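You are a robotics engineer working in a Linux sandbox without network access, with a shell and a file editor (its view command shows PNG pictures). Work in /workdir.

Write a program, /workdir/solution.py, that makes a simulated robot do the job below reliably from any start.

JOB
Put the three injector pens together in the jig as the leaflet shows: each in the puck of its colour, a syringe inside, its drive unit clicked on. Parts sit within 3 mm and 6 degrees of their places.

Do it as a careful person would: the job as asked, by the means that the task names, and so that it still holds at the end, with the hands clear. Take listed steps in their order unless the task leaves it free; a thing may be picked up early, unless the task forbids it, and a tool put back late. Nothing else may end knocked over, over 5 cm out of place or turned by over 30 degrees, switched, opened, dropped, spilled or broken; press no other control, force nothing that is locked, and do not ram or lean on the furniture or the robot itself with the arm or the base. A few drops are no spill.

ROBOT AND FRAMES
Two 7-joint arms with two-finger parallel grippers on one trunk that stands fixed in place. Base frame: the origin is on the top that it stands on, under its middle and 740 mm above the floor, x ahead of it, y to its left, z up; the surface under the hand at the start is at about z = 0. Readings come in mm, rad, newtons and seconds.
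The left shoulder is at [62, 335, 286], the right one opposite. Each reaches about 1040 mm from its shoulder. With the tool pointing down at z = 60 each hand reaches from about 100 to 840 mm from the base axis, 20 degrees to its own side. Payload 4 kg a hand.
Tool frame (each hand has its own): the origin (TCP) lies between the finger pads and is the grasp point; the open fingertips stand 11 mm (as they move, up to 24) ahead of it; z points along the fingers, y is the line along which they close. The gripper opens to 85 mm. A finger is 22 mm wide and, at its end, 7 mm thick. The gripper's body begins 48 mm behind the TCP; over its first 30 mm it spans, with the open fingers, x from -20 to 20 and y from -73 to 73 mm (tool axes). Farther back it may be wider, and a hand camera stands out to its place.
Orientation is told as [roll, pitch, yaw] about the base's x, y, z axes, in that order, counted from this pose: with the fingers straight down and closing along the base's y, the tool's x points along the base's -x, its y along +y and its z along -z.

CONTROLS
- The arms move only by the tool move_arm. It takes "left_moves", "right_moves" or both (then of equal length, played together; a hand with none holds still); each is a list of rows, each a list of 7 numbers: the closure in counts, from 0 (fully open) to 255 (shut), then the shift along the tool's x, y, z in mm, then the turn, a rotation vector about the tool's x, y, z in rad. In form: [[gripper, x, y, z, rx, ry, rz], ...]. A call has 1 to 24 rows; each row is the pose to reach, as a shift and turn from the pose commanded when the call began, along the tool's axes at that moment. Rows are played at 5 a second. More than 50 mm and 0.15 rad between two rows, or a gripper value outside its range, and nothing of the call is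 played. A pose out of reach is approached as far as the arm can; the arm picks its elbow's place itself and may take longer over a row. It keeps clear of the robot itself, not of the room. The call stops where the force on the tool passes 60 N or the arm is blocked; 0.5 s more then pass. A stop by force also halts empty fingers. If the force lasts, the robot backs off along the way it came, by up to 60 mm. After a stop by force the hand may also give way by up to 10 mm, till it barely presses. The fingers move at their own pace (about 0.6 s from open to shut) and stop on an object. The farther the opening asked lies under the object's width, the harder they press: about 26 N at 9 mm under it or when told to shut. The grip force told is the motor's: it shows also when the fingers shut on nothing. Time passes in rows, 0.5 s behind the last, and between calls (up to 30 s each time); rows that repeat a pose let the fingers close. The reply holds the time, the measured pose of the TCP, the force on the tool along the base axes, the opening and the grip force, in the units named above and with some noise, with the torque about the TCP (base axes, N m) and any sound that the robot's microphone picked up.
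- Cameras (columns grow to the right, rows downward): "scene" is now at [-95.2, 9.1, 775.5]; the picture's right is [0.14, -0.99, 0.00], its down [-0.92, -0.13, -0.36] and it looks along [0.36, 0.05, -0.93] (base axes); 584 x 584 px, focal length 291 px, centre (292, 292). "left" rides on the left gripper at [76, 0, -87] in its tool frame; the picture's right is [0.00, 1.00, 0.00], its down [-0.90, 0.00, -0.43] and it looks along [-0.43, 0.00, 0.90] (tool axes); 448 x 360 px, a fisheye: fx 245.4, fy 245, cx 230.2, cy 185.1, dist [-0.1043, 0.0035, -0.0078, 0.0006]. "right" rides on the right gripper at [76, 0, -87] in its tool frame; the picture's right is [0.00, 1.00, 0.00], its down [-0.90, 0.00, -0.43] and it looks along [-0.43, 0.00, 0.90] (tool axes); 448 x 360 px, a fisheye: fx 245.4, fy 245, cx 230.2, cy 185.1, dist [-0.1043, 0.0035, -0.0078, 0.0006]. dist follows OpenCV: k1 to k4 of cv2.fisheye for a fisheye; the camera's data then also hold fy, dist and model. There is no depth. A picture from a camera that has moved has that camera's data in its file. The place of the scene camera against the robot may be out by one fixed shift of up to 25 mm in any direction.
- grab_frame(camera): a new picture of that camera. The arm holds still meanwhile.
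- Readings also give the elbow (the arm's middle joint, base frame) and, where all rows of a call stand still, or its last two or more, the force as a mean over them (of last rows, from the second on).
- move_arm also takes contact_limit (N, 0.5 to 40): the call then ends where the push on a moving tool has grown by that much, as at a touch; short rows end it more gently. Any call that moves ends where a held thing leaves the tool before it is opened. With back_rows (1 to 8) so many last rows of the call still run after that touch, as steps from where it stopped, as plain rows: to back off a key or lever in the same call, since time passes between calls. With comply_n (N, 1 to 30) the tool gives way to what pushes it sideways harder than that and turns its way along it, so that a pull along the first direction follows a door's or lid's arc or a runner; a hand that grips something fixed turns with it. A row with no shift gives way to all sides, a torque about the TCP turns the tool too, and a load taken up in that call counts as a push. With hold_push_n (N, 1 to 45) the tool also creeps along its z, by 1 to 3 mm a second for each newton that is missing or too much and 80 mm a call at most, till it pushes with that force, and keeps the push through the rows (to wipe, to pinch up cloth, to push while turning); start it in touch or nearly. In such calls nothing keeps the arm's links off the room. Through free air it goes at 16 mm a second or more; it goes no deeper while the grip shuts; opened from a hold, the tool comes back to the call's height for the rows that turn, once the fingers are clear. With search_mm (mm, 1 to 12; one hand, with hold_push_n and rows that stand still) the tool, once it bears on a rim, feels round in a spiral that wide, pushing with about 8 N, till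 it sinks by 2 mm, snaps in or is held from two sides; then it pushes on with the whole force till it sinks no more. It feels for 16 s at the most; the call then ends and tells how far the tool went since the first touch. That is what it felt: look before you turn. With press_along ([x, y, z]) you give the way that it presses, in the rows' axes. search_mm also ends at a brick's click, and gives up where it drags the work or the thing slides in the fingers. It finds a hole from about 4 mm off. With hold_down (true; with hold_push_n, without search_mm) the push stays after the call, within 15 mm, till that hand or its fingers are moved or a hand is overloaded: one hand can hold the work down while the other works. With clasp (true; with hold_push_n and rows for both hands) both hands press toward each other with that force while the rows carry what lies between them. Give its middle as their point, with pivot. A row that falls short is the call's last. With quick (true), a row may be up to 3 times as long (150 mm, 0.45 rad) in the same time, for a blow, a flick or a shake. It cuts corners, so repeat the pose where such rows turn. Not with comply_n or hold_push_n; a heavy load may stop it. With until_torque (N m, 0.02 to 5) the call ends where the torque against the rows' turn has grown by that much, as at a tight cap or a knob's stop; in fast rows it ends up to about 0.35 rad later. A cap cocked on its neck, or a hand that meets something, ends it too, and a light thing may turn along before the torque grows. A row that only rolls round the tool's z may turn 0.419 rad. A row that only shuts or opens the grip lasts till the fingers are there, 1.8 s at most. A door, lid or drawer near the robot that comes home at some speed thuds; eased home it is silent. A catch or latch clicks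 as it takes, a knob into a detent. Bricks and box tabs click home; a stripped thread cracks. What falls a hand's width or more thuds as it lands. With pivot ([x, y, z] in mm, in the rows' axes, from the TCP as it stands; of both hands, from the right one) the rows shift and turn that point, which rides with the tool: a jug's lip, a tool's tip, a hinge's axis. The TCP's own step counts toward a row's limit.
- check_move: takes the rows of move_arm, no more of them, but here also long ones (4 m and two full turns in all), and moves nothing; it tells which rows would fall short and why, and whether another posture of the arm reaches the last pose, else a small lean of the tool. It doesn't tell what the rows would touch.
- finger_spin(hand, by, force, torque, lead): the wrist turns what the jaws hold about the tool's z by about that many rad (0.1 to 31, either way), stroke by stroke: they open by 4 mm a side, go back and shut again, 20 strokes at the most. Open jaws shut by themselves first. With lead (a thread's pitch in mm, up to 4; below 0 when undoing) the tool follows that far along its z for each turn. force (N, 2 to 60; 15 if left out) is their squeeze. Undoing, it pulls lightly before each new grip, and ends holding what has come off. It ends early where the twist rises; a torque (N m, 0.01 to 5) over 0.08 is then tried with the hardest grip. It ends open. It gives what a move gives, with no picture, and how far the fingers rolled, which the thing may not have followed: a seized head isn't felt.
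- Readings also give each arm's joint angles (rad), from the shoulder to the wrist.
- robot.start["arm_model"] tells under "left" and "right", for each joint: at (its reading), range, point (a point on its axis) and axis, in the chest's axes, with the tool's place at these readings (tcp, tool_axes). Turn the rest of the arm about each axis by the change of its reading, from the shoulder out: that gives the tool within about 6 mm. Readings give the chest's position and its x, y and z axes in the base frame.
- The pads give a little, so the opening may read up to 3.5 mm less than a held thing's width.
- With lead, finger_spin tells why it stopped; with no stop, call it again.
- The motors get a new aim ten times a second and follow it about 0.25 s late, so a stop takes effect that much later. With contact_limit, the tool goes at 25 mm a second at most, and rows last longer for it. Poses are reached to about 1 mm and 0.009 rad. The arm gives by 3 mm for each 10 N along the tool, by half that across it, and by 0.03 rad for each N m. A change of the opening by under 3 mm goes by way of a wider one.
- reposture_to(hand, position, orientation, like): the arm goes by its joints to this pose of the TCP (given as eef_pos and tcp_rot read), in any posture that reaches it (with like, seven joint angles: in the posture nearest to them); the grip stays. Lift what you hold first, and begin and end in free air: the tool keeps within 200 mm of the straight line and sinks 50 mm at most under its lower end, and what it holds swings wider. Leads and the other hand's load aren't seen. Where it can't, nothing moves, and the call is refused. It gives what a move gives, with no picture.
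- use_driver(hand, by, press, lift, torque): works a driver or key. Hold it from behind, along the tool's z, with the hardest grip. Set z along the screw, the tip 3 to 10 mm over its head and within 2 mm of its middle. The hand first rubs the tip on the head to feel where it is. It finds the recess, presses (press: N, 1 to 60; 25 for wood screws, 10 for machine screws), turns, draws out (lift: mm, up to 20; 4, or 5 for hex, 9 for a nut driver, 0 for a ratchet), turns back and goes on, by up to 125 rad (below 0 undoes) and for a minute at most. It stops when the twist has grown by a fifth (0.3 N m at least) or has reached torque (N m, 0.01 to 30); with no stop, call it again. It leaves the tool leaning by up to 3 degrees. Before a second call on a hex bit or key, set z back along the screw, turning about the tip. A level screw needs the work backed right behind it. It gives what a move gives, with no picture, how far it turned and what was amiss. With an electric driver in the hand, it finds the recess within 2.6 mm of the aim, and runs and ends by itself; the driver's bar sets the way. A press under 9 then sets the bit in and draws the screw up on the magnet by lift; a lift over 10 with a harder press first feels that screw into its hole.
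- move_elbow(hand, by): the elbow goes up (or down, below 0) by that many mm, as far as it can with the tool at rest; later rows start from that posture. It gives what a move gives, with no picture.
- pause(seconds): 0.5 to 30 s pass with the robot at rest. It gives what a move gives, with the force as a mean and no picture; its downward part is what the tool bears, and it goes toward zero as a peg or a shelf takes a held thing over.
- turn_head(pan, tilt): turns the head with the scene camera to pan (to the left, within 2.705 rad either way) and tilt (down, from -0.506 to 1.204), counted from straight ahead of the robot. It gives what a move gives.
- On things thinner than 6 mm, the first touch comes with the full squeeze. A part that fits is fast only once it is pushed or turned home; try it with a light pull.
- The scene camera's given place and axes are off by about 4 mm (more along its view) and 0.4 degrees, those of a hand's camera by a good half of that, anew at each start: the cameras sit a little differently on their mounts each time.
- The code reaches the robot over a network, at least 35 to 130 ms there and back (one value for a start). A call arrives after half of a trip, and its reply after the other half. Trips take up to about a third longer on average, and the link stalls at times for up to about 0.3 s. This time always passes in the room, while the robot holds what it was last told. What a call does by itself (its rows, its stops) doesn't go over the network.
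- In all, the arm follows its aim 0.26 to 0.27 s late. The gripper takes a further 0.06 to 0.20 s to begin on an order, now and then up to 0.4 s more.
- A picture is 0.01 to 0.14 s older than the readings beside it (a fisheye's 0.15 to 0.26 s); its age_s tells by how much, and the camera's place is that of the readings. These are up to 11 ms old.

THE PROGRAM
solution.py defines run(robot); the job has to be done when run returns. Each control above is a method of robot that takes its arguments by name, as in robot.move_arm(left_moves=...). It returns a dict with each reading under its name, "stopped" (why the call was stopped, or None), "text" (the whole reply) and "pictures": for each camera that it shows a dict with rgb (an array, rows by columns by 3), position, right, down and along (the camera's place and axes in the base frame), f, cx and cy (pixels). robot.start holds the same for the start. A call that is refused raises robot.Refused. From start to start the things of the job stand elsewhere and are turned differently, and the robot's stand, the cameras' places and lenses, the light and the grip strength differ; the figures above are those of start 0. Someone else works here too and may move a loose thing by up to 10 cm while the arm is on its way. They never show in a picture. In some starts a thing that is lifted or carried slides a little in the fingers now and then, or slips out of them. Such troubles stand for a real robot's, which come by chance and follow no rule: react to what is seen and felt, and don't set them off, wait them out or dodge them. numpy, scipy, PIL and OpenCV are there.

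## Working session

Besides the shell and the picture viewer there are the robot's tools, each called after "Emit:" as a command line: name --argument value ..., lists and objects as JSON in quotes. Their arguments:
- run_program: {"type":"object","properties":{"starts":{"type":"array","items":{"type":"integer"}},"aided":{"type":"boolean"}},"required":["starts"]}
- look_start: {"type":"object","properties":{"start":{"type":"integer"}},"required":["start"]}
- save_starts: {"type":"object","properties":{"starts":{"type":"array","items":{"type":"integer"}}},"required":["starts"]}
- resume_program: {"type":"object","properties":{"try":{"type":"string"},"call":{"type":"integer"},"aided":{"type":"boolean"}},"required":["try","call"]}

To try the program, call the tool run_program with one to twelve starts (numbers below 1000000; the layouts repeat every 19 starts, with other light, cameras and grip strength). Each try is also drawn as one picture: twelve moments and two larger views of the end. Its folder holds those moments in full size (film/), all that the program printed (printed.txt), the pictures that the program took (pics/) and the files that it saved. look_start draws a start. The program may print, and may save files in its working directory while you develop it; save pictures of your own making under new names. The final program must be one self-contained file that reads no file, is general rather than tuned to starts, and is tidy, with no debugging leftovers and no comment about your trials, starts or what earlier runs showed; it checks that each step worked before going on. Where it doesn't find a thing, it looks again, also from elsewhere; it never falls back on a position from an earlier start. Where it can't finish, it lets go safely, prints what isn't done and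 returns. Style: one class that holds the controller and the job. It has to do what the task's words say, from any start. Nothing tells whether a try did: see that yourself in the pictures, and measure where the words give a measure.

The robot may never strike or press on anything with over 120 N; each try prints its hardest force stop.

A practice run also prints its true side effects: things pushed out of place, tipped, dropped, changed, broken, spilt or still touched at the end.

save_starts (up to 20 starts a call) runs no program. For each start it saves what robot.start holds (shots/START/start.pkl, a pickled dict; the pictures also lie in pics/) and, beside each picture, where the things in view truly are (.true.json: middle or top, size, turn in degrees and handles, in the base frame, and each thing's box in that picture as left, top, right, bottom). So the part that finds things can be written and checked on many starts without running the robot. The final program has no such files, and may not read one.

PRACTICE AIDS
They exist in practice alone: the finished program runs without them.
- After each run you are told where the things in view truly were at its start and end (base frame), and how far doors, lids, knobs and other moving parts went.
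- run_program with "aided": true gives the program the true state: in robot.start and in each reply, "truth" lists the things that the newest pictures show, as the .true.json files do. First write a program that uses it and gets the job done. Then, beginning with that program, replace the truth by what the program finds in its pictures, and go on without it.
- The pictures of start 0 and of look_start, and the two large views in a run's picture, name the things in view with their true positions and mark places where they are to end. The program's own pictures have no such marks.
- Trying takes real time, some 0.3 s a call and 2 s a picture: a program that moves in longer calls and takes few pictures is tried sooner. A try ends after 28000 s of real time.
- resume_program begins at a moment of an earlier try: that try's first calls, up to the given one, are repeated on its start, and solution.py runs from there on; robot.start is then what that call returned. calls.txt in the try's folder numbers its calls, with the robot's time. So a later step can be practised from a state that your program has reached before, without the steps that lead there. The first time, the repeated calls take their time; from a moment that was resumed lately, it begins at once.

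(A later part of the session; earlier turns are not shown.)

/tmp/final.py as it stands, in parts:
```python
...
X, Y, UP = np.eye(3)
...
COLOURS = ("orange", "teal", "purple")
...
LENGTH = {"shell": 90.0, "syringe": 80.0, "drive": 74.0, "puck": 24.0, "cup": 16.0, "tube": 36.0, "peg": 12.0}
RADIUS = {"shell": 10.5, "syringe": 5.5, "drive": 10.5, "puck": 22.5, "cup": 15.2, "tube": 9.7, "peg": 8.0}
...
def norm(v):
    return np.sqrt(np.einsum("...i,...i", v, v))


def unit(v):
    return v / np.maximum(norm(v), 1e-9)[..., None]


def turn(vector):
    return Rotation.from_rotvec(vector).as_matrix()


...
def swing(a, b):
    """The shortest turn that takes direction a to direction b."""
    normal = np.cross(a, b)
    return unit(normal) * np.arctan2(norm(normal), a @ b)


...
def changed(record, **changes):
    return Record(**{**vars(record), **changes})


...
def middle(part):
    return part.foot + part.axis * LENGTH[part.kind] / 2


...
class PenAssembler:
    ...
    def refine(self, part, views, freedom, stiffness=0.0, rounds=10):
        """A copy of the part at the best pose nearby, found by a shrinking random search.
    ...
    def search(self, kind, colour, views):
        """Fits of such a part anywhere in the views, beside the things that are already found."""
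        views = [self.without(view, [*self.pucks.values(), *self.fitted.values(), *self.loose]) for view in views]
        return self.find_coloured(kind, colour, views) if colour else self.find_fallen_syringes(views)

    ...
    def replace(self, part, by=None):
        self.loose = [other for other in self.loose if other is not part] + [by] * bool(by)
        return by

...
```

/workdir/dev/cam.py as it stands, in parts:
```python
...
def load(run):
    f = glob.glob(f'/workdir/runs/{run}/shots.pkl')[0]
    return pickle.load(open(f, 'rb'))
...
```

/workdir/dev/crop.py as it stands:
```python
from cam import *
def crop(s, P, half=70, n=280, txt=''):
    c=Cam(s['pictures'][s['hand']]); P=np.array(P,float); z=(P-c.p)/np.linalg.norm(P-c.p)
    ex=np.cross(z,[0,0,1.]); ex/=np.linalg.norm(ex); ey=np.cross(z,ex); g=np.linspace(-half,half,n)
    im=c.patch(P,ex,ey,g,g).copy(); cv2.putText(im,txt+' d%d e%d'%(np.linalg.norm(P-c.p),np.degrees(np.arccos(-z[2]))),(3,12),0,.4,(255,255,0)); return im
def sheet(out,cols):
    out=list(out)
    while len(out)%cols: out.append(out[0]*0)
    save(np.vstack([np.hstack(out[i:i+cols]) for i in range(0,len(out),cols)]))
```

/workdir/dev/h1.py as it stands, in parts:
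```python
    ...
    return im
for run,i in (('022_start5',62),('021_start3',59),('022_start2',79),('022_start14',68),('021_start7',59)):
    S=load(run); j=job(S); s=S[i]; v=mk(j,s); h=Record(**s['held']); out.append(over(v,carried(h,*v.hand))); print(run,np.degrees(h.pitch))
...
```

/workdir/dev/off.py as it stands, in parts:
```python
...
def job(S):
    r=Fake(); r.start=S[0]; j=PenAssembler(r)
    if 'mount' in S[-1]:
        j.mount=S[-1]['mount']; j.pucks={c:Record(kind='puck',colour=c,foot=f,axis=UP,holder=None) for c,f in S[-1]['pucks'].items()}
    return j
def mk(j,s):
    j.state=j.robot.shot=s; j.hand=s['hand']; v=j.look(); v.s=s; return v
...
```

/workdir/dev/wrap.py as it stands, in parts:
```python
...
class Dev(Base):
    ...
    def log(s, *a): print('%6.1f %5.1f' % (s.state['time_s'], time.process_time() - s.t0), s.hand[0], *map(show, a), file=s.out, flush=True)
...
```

View /tmp/a.png

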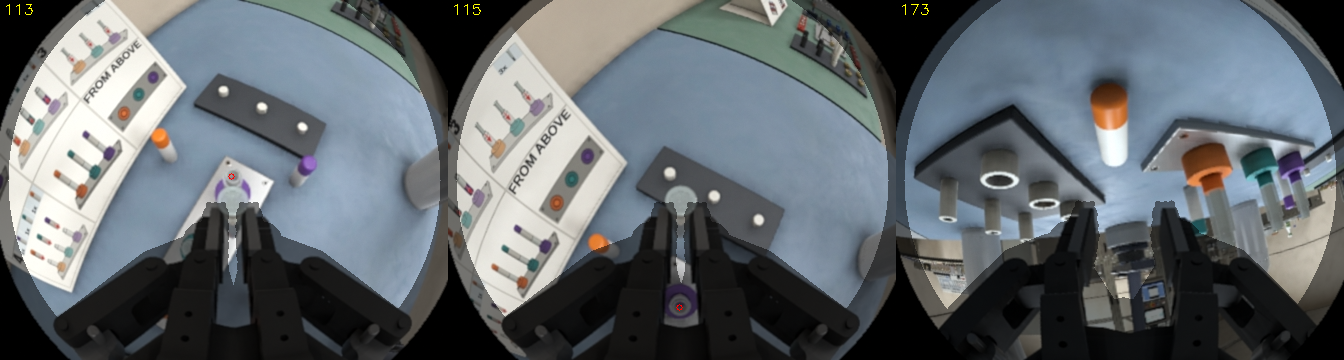

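```bash
cd /workdir; cat > dev/f1.py <<'P'
import sys; sys.path.insert(0,'dev')
from off import *
import re
D=[]
for d in sorted(glob.glob('runs/02[24]_*')):
    run=os.path.basename(d); S=load(run); j=job(S); last=None
    for l in open(d+'/log.txt'):
        m=re.search(r'inspect #(\d+) <.*?> <(\w+) \[(.*?)\] ax\((.*?)\) s',l)
        if not m: continue
        i=int(m[1]); kind={'sy':'syringe','sh':'shell','dr':'drive'}[m[2][-2:]]; col={c[0]:c for c in COLOURS}.get(m[2][:-2])
        mid=np.array(m[3].split(),float); ax=unit(np.array(m[4].split(),float))
        if last is not None and norm(mid-last)<3: continue
        last=mid
        I=[k for k in range(i-2,i+1) if 'look_round' in S[k]['tag'] or 'inspect' in S[k]['tag']]
        T=[t for k in I for t in S[k]['truth'] if kind in t['name'] and 'board' not in t['name'] and (col or '') in t['name']]
        if not T: continue
        t=min(T,key=lambda t:norm(mid-t['centre'])); V=[mk(j,S[k]) for k in I]
        for v in V: v.s=None; v.image=np.float16(v.image)
        D.append((run,i,Record(kind=kind,colour=col,foot=mid-ax*LENGTH[kind]/2,axis=ax,holder=None),V,t))
pickle.dump(D,open('/tmp/lying.pkl','wb')); print(len(D))
P
python dev/f1.py
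cat > dev/f2.py <<'P'
import sys; sys.path.insert(0,'dev')
from off import *
D=pickle.load(open('/tmp/lying.pkl','rb')); j=job(load('021_start3'))
for run,i,p,V,t in D:
    for v in V: v.image=np.float32(v.image)
    ac=turn(swing(UP,p.axis)).T[:2]; fr=np.vstack([np.c_[ac,0*ac],np.c_[0*ac,ac],np.tile(p.axis,2)]); p=j.refine(p,V,1.5*fr)
    R=[]
    for top in (0,10,12):
        ax=unit(unit(p.axis*(1,1,0))+0.035*UP*(p.kind=='syringe')); mid=middle(p)*(1,1,0)+UP*(top+RADIUS[p.kind]+0.5*(p.kind=='syringe'))
        s=np.cross(UP,ax); q=j.refine(changed(p,foot=mid-ax*LENGTH[p.kind]/2,axis=ax),V,1.5*np.array([np.r_[s,0*s],np.r_[0*s,s],np.tile(np.cross(s,UP),2)])); R.append(q)
    q=max(R,key=lambda q:q.score)
    print(run[2:].replace('_start',':'),i,p.kind[:2],'true z',t['centre'][2],t['tilt'],'| free',(middle(p)-t['centre']).round(1),'%.0f s%.2f'%(np.degrees(np.arccos(p.axis[2])),p.score),'| flat',(middle(q)-t['centre']).round(1),'%+.2f'%(q.score-p.score))
P
python dev/f2.py | sed -E 's/ +/ /g'
```

```text
81
2:11 52 sh true z 10.0 90 | free [-0.7 -0.5 -0.1] 91 s0.42 | flat [-0.6 -0.5 0.5] -0.00
2:11 59 sh true z 10.0 91 | free [ 0.5 -1.2 -0.7] 93 s0.37 | flat [ 0.6 -1.1 0.5] -0.01
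2:11 66 sh true z 10.0 90 | free [ 0.4 -1.4 -0.7] 93 s0.35 | flat [ 0.2 -1.4 0.5] -0.00
2:11 107 sh true z 10.0 91 | free [ 0.7 -1.2 -0.8] 93 s0.39 | flat [ 0.7 -1.3 0.5] -0.01
2:11 114 sh true z 10.0 91 | free [-0.6 -0.9 -0.7] 92 s0.39 | flat [-0.6 -0.9 0.5] -0.01
2:11 144 sy true z 12.0 97 | free [-0.3 0.3 -0.1] 99 s0.28 | flat [-0.4 -1.3 4. ] -0.02
2:11 151 sy true z 6.0 88 | free [-0.4 -1.4 -1. ] 84 s0.27 | flat [-0.6 -1.6 0. ] -0.01
2:11 158 sy true z 6.0 88 | free [ 0.1 -1.8 -2.1] 85 s0.30 | flat [-0. -1.9 0. ] -0.02
2:11 165 sy true z 6.0 88 | free [-0.4 -1.8 -1.6] 84 s0.30 | flat [-0.3 -2.1 0. ] -0.01
2:13 52 sh true z 10.0 91 | free [0.5 0.4 0.1] 92 s0.38 | flat [0.5 0.6 0.5] -0.00
2:13 115 sy true z 17.0 86 | free [ 1.5 -0.3 -0.9] 83 s0.33 | flat [ 1.3 -0.2 -1. ] -0.03
2:14 37 sh true z 24.0 71 | free [-1.2 -0.5 1.2] 69 s0.45 | flat [ -3.5 -0.9 -13.5] -0.14
2:14 87 sy true z 12.0 97 | free [-0.9 1.4 -4.2] 86 s0.26 | flat [-0.9 0.4 4. ] -0.01
2:14 118 sy true z 16.0 88 | free [-0.9 -1.4 2.6] 79 s0.30 | flat [-2.5 -1. 2. ] -0.01
2:14 149 sy true z 11.0 79 | free [-1.5 -0.7 -0.5] 75 s0.27 | flat [ 0.9 -0.1 -5. ] -0.03
2:14 156 sy true z 6.0 88 | free [-1.9 -0.9 -1.9] 84 s0.30 | flat [-2.2 -0.9 0. ] -0.03
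2:14 187 sy true z 6.0 88 | free [-1.6 -0.6 0. ] 84 s0.29 | flat [-1.5 -0.7 0. ] -0.01
2:14 230 sy true z 6.0 88 | free [-0.7 -0.2 0.4] 84 s0.33 | flat [-0.8 -0.2 0. ] -0.01
2:14 237 sy true z 6.0 88 | free [-0.9 -0.4 0.8] 85 s0.33 | flat [-0.7 -0.5 0. ] -0.01
2:14 265 dr true z 16.0 99 | free [-1.4 0.1 0.4] 98 s0.45 | flat [-1.1 -0.6 -5.5] -0.06
2:2 42 sh true z 10.0 91 | free [-1.2 -0.3 0.9] 92 s0.41 | flat [-1.1 -0.4 0.5] -0.00
2:2 70 sy true z 6.0 88 | free [-1.4 0.8 1.4] 90 s0.28 | flat [-1.3 0.6 0. ] -0.00
2:2 103 dr true z 11.0 90 | free [-0.4 -0.6 -0.5] 89 s0.52 | flat [-0.4 -0.6 -0.5] -0.00
2:2 110 dr true z 10.0 90 | free [-0.1 -0.4 0.2] 89 s0.52 | flat [ 0. -0.3 0.5] -0.00
2:5 89 sy true z 6.0 88 | free [ 0.1 0.5 -1. ] 86 s0.33 | flat [0.2 0.5 0. ] -0.01
2:5 281 sy true z 6.0 88 | free [-0.6 0.2 -1.5] 84 s0.32 | flat [-0.5 -0. 0. ] -0.01
2:5 312 sy true z 16.0 88 | free [-2. 0.7 -2.6] 85 s0.33 | flat [-2.4 0.7 -0. ] -0.01
2:8 25 dr true z 10.0 90 | free [-2.1 0.4 0.6] 87 s0.49 | flat [-2. 0.2 0.5] -0.01
2:8 48 sh true z 10.0 91 | free [-0.8 0.9 -0.9] 91 s0.40 | flat [-0.9 0.9 0.5] -0.01
2:8 55 sh true z 10.0 91 | free [-0.2 0.7 -0.1] 91 s0.39 | flat [-0.3 0.6 0.5] -0.00
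2:8 62 sh true z 10.0 91 | free [-0.9 1.1 0.4] 91 s0.39 | flat [-0.9 1.1 0.5] -0.00
4:1 52 sh true z 10.0 91 | free [1.4 0.3 0.1] 92 s0.37 | flat [1.4 0.3 0.5] -0.00
4:1 59 sh true z 10.0 91 | free [ 0.9 -0.3 -0.8] 92 s0.36 | flat [ 0.9 -0.3 0.5] -0.00
4:1 109 sy true z 6.0 88 | free [ 0.5 0.1 -3.7] 83 s0.25 | flat [0.5 0.8 0. ] -0.02
4:1 143 sy true z 6.0 88 | free [ 1.7 -1.6 -0.1] 82 s0.25 | flat [ 1.7 -1.7 0. ] -0.01
4:1 167 dr true z 10.0 90 | free [-0.7 -0.8 0.9] 90 s0.52 | flat [-0.4 -0.6 0.5] -0.01
4:1 172 dr true z 10.0 90 | free [-1. -0. 0.1] 87 s0.50 | flat [-1.1 -0. 0.5] -0.01
4:1 206 dr true z 10.0 90 | free [-0.7 -1. -0. ] 90 s0.49 | flat [-0.7 -1. 0.5] -0.00
4:11 52 sh true z 10.0 91 | free [-0.7 -0.9 -0.5] 92 s0.42 | flat [-0.7 -0.9 0.5] -0.01
4:11 59 sh true z 10.0 91 | free [-0.5 -0.3 -0.9] 93 s0.39 | flat [-0.3 -0.2 0.5] -0.01
4:11 93 sy true z 12.0 97 | free [-0.5 -0.7 -1.5] 101 s0.31 | flat [-0.3 -0.4 -6. ] -0.04
4:11 100 sy true z 6.0 88 | free [-0.3 -1.3 -0.8] 84 s0.32 | flat [-0.2 -1.2 0. ] -0.01
4:11 140 dr true z 11.0 90 | free [-0.2 -0.4 -0.5] 89 s0.47 | flat [-0.2 -0.3 -0.5] -0.01
4:11 145 dr true z 10.0 90 | free [-0.5 0.1 -0.4] 87 s0.48 | flat [-0.5 0.3 0.5] -0.01
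4:13 62 sh true z 10.0 91 | free [ 0.7 0.3 -0.1] 92 s0.39 | flat [0.6 0.3 0.5] -0.00
4:13 69 sh true z 10.0 91 | free [0.5 0.7 0.5] 92 s0.40 | flat [0.4 0.6 0.5] -0.01
4:13 103 sy true z 6.0 88 | free [ 1.3 0.6 -0.4] 85 s0.30 | flat [1.5 0.6 0. ] -0.00
4:13 204 sy true z 6.0 88 | free [1.9 1.5 0.3] 84 s0.30 | flat [2.1 1.3 0. ] -0.01
4:13 226 sy true z 6.0 88 | free [ 2.9 0.7 -1. ] 85 s0.27 | flat [3. 0.6 0. ] -0.01
4:13 233 sy true z 6.0 88 | free [ 1. 0.2 -1.9] 84 s0.27 | flat [ 1.3 -0.2 0. ] -0.01
4:13 293 sy true z 6.0 88 | free [-0.4 -0.7 -3.2] 85 s0.29 | flat [ 0.2 -1.3 0. ] -0.02
4:13 327 sy true z 11.0 80 | free [ 1. 2.2 -0.4] 76 s0.29 | flat [ 0.6 0.6 -5. ] -0.05
4:13 356 dr true z 11.0 90 | free [ 0.8 0.5 -0.5] 88 s0.46 | flat [ 0.8 0.4 -0.5] -0.00
4:14 47 sh true z 20.0 90 | free [-0.4 -0.9 0.1] 91 s0.45 | flat [-0.3 -0.9 0.5] -0.00
4:14 54 sh true z 10.0 91 | free [-0.5 -0.5 0.3] 91 s0.42 | flat [-0.6 -0.5 0.5] -0.00
4:14 85 sh true z 10.0 91 | free [-1.5 -0.6 0.5] 91 s0.43 | flat [-1.5 -0.7 0.5] -0.00
4:14 92 sh true z 10.0 91 | free [-1.2 -0.7 -0. ] 91 s0.41 | flat [-1.1 -0.7 0.5] -0.00
4:14 147 sy true z 12.0 97 | free [-1.4 1.1 1. ] 96 s0.27 | flat [-0.5 -0.6 6. ] -0.02
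4:14 184 dr true z 10.0 90 | free [-1.6 0.7 1.1] 87 s0.47 | flat [-1.7 0.9 0.5] -0.01
4:14 189 dr true z 10.0 90 | free [-1.1 0.1 0.8] 88 s0.47 | flat [-1.1 0.3 0.5] -0.00
4:4 47 sh true z 32.0 106 | free [-0.5 0.3 0.4] 107 s0.41 | flat [-1.6 -1.2 -9.5] -0.12
4:4 54 sh true z 10.0 91 | free [-0.8 0.6 -0.7] 92 s0.36 | flat [-0.7 0.7 0.5] -0.00
4:4 155 sy true z 18.0 88 | free [-0.5 1. 0.6] 88 s0.32 | flat [-0.5 0.9 0. ] -0.00
4:4 160 sy true z 17.0 90 | free [-0.8 1.9 1.5] 88 s0.30 | flat [-0.8 2.1 1. ] -0.00
4:4 167 sy true z 6.0 88 | free [-1.1 -0.5 -1.3] 83 s0.27 | flat [-0.6 -0.6 0. ] -0.01
4:4 196 dr true z 11.0 90 | free [-0.2 0.5 0.3] 89 s0.48 | flat [-0.1 0.5 -0.5] -0.00
4:6 42 sh true z 10.0 91 | free [0.9 1.1 0.5] 91 s0.40 | flat [0.9 1. 0.5] -0.00
4:6 49 sh true z 10.0 91 | free [0.1 0.6 0.4] 92 s0.39 | flat [0.1 0.6 0.5] -0.00
4:6 82 sy true z 18.0 88 | free [-0.7 0.1 -0.9] 84 s0.30 | flat [-1.1 0.3 0. ] -0.01
4:6 108 sy true z 18.0 88 | free [1.6 0.3 3.2] 86 s0.27 | flat [-0.4 0.8 0. ] -0.02
4:6 113 sy true z 18.0 88 | free [ 0.2 1.8 -2.6] 79 s0.25 | flat [-0.4 0.9 0. ] +0.01
4:6 120 sy true z 6.0 88 | free [ 0.2 1.3 -0.6] 87 s0.27 | flat [0.3 1.4 0. ] -0.00
4:6 127 sy true z 6.0 88 | free [ 0.3 0.7 -1.2] 82 s0.29 | flat [0.6 1. 0. ] -0.01
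4:6 168 dr true z 11.0 90 | free [-0.7 0.8 -0.5] 88 s0.48 | flat [-0.7 0.7 -0.5] -0.00
4:6 175 dr true z 11.0 90 | free [-0.4 1. -0.2] 88 s0.46 | flat [-0.4 1.1 -0.5] -0.00
4:8 25 dr true z 10.0 90 | free [-1.9 0.3 0.3] 87 s0.48 | flat [-1.9 -0.1 0.5] -0.01
4:8 48 sh true z 10.0 91 | free [-1.1 1.4 -0.1] 92 s0.42 | flat [-1.2 1.2 0.5] -0.01
4:8 96 sy true z 12.0 97 | free [-0.9 -1.4 0.8] 97 s0.24 | flat [-1.1 0.2 4. ] -0.02
4:8 103 sy true z 6.0 88 | free [-2. -0. -3.9] 86 s0.30 | flat [-1.3 -0.7 0. ] -0.02
4:8 139 dr true z 11.0 90 | free [-1.6 1.6 0.3] 87 s0.48 | flat [-1.5 1.8 -0.5] -0.02
4:8 144 dr true z 11.0 90 | free [-1. 1.7 0.1] 88 s0.50 | flat [-1. 1.8 -0.5] -0.01
```

```bash
cd /workdir && ls && wc -l src/* && cat build.sh && cat src/p0* src/p1*
```

```text
__pycache__
build.sh
dev
pics
runs
shots
solution.py
src
start0
  241 src/p0_head.py
   29 src/p1_camera.py
  169 src/p2_motion.py
  215 src/p3_plan.py
  209 src/p4_vision.py
  265 src/p5_find.py
  367 src/p6_job.py
 1495 total
#!/bin/sh
# build.sh [dev [extra.py]]
cd /workdir; cat src/p[0-6]_*.py > /tmp/final.py
if [ "$1" = dev ]; then python - "$2" <<'P'
import sys
w=open('/workdir/dev/wrap.py').read()
if sys.argv[1]: w=w.replace('#EXTRA',open('/workdir/dev/'+sys.argv[1]).read())
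open('/workdir/solution.py','w').write(open('/tmp/final.py').read()+w)
P
else cp /tmp/final.py solution.py; fi
python -m py_compile solution.py && wc -l /tmp/final.py
"""Assemble three injector pens in their jig with a two-armed robot.

The hand cameras survey the table, and outline models of the parts are fitted to their pictures.
The leaflet's order is followed: all shells, all syringes, all drive units. Each part is measured
again before it is gripped and before it is put in, goes in under a force limit, and is checked
afterwards. After any mishap the table is surveyed anew and the step is repeated.

Lengths are in mm and angles in rad, in the base frame unless said otherwise. Every part is a
body of revolution; its pose is its foot (the end that is down in the finished pen) and its axis.
"""
from itertools import product
from types import SimpleNamespace as Record

import cv2
import numpy as np
from scipy.interpolate import interp1d
from scipy.optimize import least_squares
from scipy.spatial.transform import Rotation, Slerp

X, Y, UP = np.eye(3)
DOWN = np.diag([-1.0, 1.0, -1.0])  # the tool's axes with the fingers straight down
YAWS = np.radians(np.arange(0, 360, 10))
EASY, BLOCKED = 10.0, 100.0  # costs: the most of an easy move, and the least of one that cannot be made

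# The robot.
SIDE = {"left": 1, "right": -1}
SHOULDER = {hand: np.array([60.0, 330.0 * side, 286.0]) for hand, side in SIDE.items()}
UPPER_ARM, FOREARM, WRIST = 420.8, 314.3, 309.5
LENS, GAZE = np.array([76.0, 0.0, -87.0]), np.array([-0.26, 0.0, 0.97])  # tool frame; past the fingers
# Poses (x, y, z, yaw) of the left hand, mirrored for the right: where it waits, and surveys from.
PARK = (380, 590, 295, -1.6)
SURVEY = (PARK, (450, 250, 295, 3.1), (340, 340, 295, 1.8), (330, 30, 295, 1.6), (280, -170, 295, 1.4),
          (280, -170, 295, -2.1))

# The things of the job.
STEPS = ("shell", "syringe", "drive")
COLOURS = ("orange", "teal", "purple")
SORTS = (*((kind, colour) for kind in ("shell", "drive") for colour in COLOURS), ("syringe", None))
LENGTH = {"shell": 90.0, "syringe": 80.0, "drive": 74.0, "puck": 24.0, "cup": 16.0, "tube": 36.0, "peg": 12.0}
RADIUS = {"shell": 10.5, "syringe": 5.5, "drive": 10.5, "puck": 22.5, "cup": 15.2, "tube": 9.7, "peg": 8.0}
BAND = {"drive": (54.0, 74.0), "shell": (0.0, 38.0), "syringe": (79.0, 80.0)}  # the telling stretch
FLANGE, NECK, BORE = 7.3, 8.3, 8.7  # radii: a syringe's flange, a shell's neck, a drive unit's bore
PLATE, BOARD = 10.0, 12.0  # tops of the jig's plate and of the two boards
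HIDDEN = {None: 0.0, "puck": 24.0, "cup": 16.0, "tube": 38.0}  # how much of a part its holder hides
SEAT = {"shell": 10.0, "syringe": 22.0, "drive": 88.0}  # heights of the feet in a finished pen
RIM = {"shell": 34.0, "syringe": 100.0, "drive": 100.0}  # heights of the rims that the feet pass
SEEN, SURE = 0.2, 0.28  # scores: the least of a thing that is there, and one that leaves no doubt
# The boards: half length and width, and the rows of holders on them.
BOARDS = (((105, 70), {"cup": -35, "tube": 35}), ((105, 40), {"peg": 0}))
HOLDER_PITCH = 70.0
MAT = 580.0  # how far the plain mat reaches to either side of the jig
LEAFLET = Record(half_width=210.0, height=268.0, lean=0.47)

# Looks against the bare table (log brightness, log red/green, log blue/green) and their spreads.
LOOK = {"orange": ((-0.2, 0.68, -0.8), (0.7, 0.22, 0.35)),
        "teal": ((-0.4, -0.65, -0.09), (0.7, 0.26, 0.12)),
        "purple": ((-0.4, 0.44, 0.48), (0.7, 0.16, 0.19)),
        "white": ((0.1, 0.13, -0.135), (0.35, 0.04, 0.04)),
        "cream": ((0.05, 0.15, -0.17), (0.4, 0.04, 0.04)),
        "frosted": ((0.0, 0.11, -0.125), (0.28, 0.04, 0.04)),
        "flange": ((0.17, 0.07, -0.125), (0.13, 0.03, 0.03)),
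        "glass": ((-0.12, 0.07, -0.13), (0.22, 0.05, 0.05)),
        "streak": ((-0.2, 0.07, -0.11), (0.28, 0.06, 0.06)),
        "rubber": ((-0.4, 0.11, -0.125), (0.22, 0.04, 0.045))}
# Outlines. A line is a stretch of both sides, or the near or far half of a rim that faces the top or
# the foot. It has a height, a radius and a material, and its shading: how much a step in brightness
# toward the material speaks for it, and how much a bright ridge does.
LINES = {
    "shell": [("sides", (0, 38), 10.5, "colour", -0.1, 0.1), ("sides", (38, 78), 10.5, "frosted", 0.05, 0.05),
              ("sides", (78, 90), 8.2, "frosted", 0.0, 0.0), ("near foot", 0, 10.5, "colour", 0.1, -0.1),
              ("far foot", 0, 10.5, "colour", 0.0, 0.0), ("near top", 38, 10.5, "colour", -0.25, 0.05),
              ("near top", 78, 9.5, "frosted", -0.1, 0.15), ("near top", 90, 7.2, "frosted", -0.05, 0.2),
              ("far top", 90, 7.2, "frosted", -0.1, 0.3)],
    "syringe": [("sides", (1, 24), 3.9, "rubber", -0.05, -0.2), ("sides", (24, 62), 5.4, "glass", -0.1, -0.3),
                ("sides", (62, 73), 5.0, "rubber", -0.15, 0.05), ("near foot", 0.3, 2.5, "rubber", -0.05, -0.15),
                ("far foot", 0.3, 2.5, "rubber", -0.05, -0.15), ("near top", 24, 4.0, "rubber", -0.3, 0.05),
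                ("far top", 24, 3.8, "rubber", -0.3, 0.05), ("near foot", 62.3, 4.2, "rubber", -0.2, 0.2),
                ("near top", 73, 4.6, "rubber", 0.15, 0.1), ("near foot", 79, 7.3, "flange", 0.4, -0.05),
                ("far top", 80, 7.3, "flange", 0.25, 0.05)],
    "drive": [("sides", (0, 54), 10.5, "white", 0.1, 0.2), ("sides", (54, 74), 10.5, "colour", -0.1, 0.25),
              ("near foot", 0, 10.5, "white", 0.05, -0.15), ("far foot", 0, 10.5, "white", 0.0, -0.05),
              ("near foot", 54, 10.5, "colour", -0.2, -0.05), ("near top", 73, 10.2, "colour", 0.15, -0.05),
              ("far top", 73, 10.2, "colour", -0.15, 0.15)],
    "puck": [("sides", (0, 24), 22.5, "colour", 0.0, -0.05), ("near foot", 0, 22.5, "colour", -0.1, 0.05),
             ("near top", 24, 22.5, "colour", -0.1, 0.0), ("far top", 24, 22.5, "colour", 0.0, 0.0),
             ("near top", 24, 11.7, "colour", 0.0, 0.0)],
    "cup": [("sides", (0, 16), 15.2, "cream", 0.0, -0.05), ("near foot", 0, 15.2, "cream", 0.0, -0.1),
            ("near top", 16, 11.5, "cream", -0.2, 0.1), ("far top", 16, 15.2, "cream", 0.0, 0.0)],
    "tube": [("sides", (0, 36), 9.7, "cream", 0.0, -0.05), ("near foot", 0, 9.7, "cream", 0.0, -0.2),
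             ("near top", 36, 5.9, "cream", -0.05, 0.05), ("far top", 36, 9.7, "cream", 0.0, 0.0)]}


def norm(v):
    return np.sqrt(np.einsum("...i,...i", v, v))


def unit(v):
    return v / np.maximum(norm(v), 1e-9)[..., None]


def turn(vector):
    return Rotation.from_rotvec(vector).as_matrix()


def rotvec(matrix):
    return Rotation.from_matrix(matrix).as_rotvec()


def swing(a, b):
    """The shortest turn that takes direction a to direction b."""
    normal = np.cross(a, b)
    return unit(normal) * np.arctan2(norm(normal), a @ b)


def level(angle):
    """The level direction of that bearing."""
    return np.stack([np.cos(angle), np.sin(angle), np.zeros_like(angle)], -1)


def paced(places, turns):
    """Poses along a way, one for each row of a move that begins and ends gently."""
    turns = Rotation.from_matrix(turns)
    steps = np.maximum(norm(np.diff(places, axis=0)) / 38, (turns[1:] * turns[:-1].inv()).magnitude() / 0.115)
    rows = np.r_[0, np.cumsum(steps + 1e-6)]
    if rows[-1] < 0.05:
        return []
    count = np.arange(np.ceil(rows[-1]) + 2)
    way = np.cumsum(np.minimum(np.minimum(count, count[::-1]) + 1, 3))
    known, wanted = rows / rows[-1], way / way[-1]
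    return list(zip(interp1d(known, places, axis=0)(wanted), Slerp(known, turns)(wanted).as_matrix()))


def frame(yaw, pitch=0.0):
    """The base's axes, pitched about y and then yawed."""
    return Rotation.from_euler("ZY", np.stack(np.broadcast_arrays(yaw, pitch), -1)).as_matrix()


def tool(yaw, pitch=0.0):
    """The tool's axes: fingers down, pitched about the closing line, then yawed."""
    return frame(yaw, pitch) @ DOWN


def bearing(v):
    return np.arctan2(v[..., 1], v[..., 0])


def changed(record, **changes):
    return Record(**{**vars(record), **changes})


def upright(kind, colour, foot):
    return Record(kind=kind, colour=colour, foot=foot, axis=UP, holder=None)


def seated(kind, puck):
    """A part of this kind as it is to end in that puck."""
    return Record(kind=kind, colour=None if kind == "syringe" else puck.colour, foot=np.array([*puck.foot[:2], SEAT[kind]]),
                  axis=UP, holder="puck" if kind == "shell" else None)


def middle(part):
    return part.foot + part.axis * LENGTH[part.kind] / 2


def reversed_part(part):
    """The part turned end for end."""
    return changed(part, foot=part.foot + part.axis * LENGTH[part.kind], axis=-part.axis)


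def carried(part, place, axes):
    """A part that is given in the tool frame, with the tool at this pose."""
    return changed(part, foot=place + axes @ part.foot, axis=axes @ part.axis)


def in_tool(part, place, axes):
    """The reverse of `carried`."""
    return changed(part, foot=(part.foot - place) @ axes, axis=part.axis @ axes)


def fingertip(gap):
    """How far the fingertips stand ahead of the TCP at this opening."""
    return 11 + 0.92 * (np.sqrt(57.15 ** 2 - (gap / 2 - 4.6) ** 2) - 42.8)


def hand_spheres(gap):
    """The hand, its camera and the wrist as spheres (x, y, z, radius) in the tool frame."""
    h, tip = gap / 2, fingertip(gap)
    half = [(x, h + 3.5, tip - z, 4) for x in (-7, 0, 7) for z in (4, 12, 20, 28, 36)]
    half += [(x, y, tip, 0) for x in (-11, 11) for y in (h, h + 7)]
    half += [(x, h + 9, tip - z, 6) for x in (-4, 4) for z in (22, 34)]
    for t in np.linspace(0, 1, 4):
        half += [(x, h + 8 + t * (4.7 - h), tip - 45 + t * (-32 - tip), 7) for x in (-13, 13)]
        half += [(x, h + 25 + t * (37 - h), tip - 49 + t * (-31 - tip), 7) for x in (-7, 7)]
    half += [(0, h + 16, tip - 46, 9), (0, 18, -68, 20), (0, 48, -80, 14), (62, 22, -165, 26)]
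    body = [(0, 0, -68, 20), (0, 0, -110, 40), (76, 0, -97, 24), (48, 0, -118, 18)]
    body += [(0, 0, z, 48) for z in (-160, -210, -260, -310)]
    return np.vstack([half, np.array(half) * (1, -1, 1, 1), body])


def joints(hand, place, axes):
    """The arm's joint angles for tool poses, with the elbow up, and the room that is left.

    A room of 1 or more is comfortable; below 0 the pose is out of bounds.
    """
    reach = place - WRIST * axes[..., 2] - SHOULDER[hand]
    span, azimuth, side = norm(reach), bearing(reach), SIDE[hand]
    c = np.clip(span, 120, 734)
    elbow = np.arccos((c * c - UPPER_ARM ** 2 - FOREARM ** 2) / (2 * UPPER_ARM * FOREARM))
    lift = np.arccos(reach[..., 2] / span) - np.arccos((UPPER_ARM ** 2 + c * c - FOREARM ** 2) / (2 * UPPER_ARM * c))
    m = np.swapaxes(frame(azimuth, lift + elbow), -1, -2) @ axes * (-1, -1, 1)
    twist, bend = side * np.arctan2(m[..., 1, 2], m[..., 0, 2]), np.arccos(np.clip(m[..., 2, 2], -1, 1))
    roll = side * np.arctan2(m[..., 2, 1], -m[..., 2, 0])
    from_other_arm = norm((reach + SHOULDER[hand] * (0, 2, 0))[..., :2])
    room = np.min([(span - 255) / 80, (722 - span) / 60, (lift + 0.1) / 0.35, (1.85 - abs(side * azimuth - 0.15)) / 0.4,
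                   (1.7 - abs(twist)) / 0.5, (bend - 0.3) / 0.3, (1.95 - bend) / 0.3, (2.65 - abs(roll)) / 0.6,
                   (from_other_arm - 135) / 60], axis=0)
    return np.stack([-side * azimuth, lift, 0 * span, elbow, twist, bend, roll], -1), room


def outline(lines):
    """Points on a part's outline, in axes whose x points at the camera and whose z is the part's.

    Each has a tangent (with the material on its left), the end that must face the camera for
    the point to show (0 if it always shows), and the material and shading of its line.
    """
    rows = []
    for shape, height, radius, material, *shading in lines:
        if shape == "sides":
            for z in np.linspace(height[0] + 2, height[1] - 2, int(np.ptp(height) / 5) + 1):
                rows += [((0, side * radius, z), (0, 0, side), 0, material, shading) for side in (1, -1)]
        else:
            half, end, count = (1 if "near" in shape else -1), (1 if "top" in shape else -1), 2 * np.ceil(radius / 2.2)
            for x, y, _ in half * level(np.pi * ((np.arange(count) + 0.5) / count - 0.5)):
                tangent = half * end * np.array([y, -x, 0])
                rows.append(((radius * x, radius * y, height), tangent, end * (half < 0), material, shading))
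    points, tangents, ends, materials, shading = zip(*rows)
    return Record(points=np.float32(points), tangents=np.float32(tangents), ends=np.array(ends),
                  materials=materials, shading=np.float32(shading))


OUTLINE = {kind: outline(lines) for kind, lines in LINES.items()}


def project(view, points):
    """Pixels of these points in a hand camera's fisheye picture."""
    q = (np.float32(points) - np.float32(view.place)) @ np.float32(view.axes)
    spread = norm(q[..., :2]) + 1e-6
    angle = np.minimum(np.arctan2(spread, q[..., 2]), 1.35)
    bent = angle * np.polyval(view.lens, angle * angle)
    return q[..., :2] * (bent / spread)[..., None] * view.focal + view.centre


def sample(image, pixels):
    return cv2.remap(image, np.float32(pixels), None, cv2.INTER_LINEAR)


def tones(rgb):
    """Log brightness and the two log colour ratios of table-relative colours."""
    r, g, b = (np.log(rgb[..., channel] + 0.07) for channel in range(3))
    return np.stack([(r + g + b) / 3 - 0.07, r - g, b - g], -1)


def likeness(tone, look):
    """How well tones fit a look, from 0 to 1."""
    return np.exp(-0.5 * norm((tone - look[..., 0, :]) / look[..., 1, :]) ** 2)


CELL = 2.5
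TABLE = np.stack(np.meshgrid(np.arange(20, 780, CELL), np.arange(-590, 590, CELL), [0.0]), -1)[:, :, 0]
SLIDING = np.array([[1.0, 0, 0, 1, 0, 0], [0, 1, 0, 0, 1, 0]])  # the freedom of a thing that stands
```

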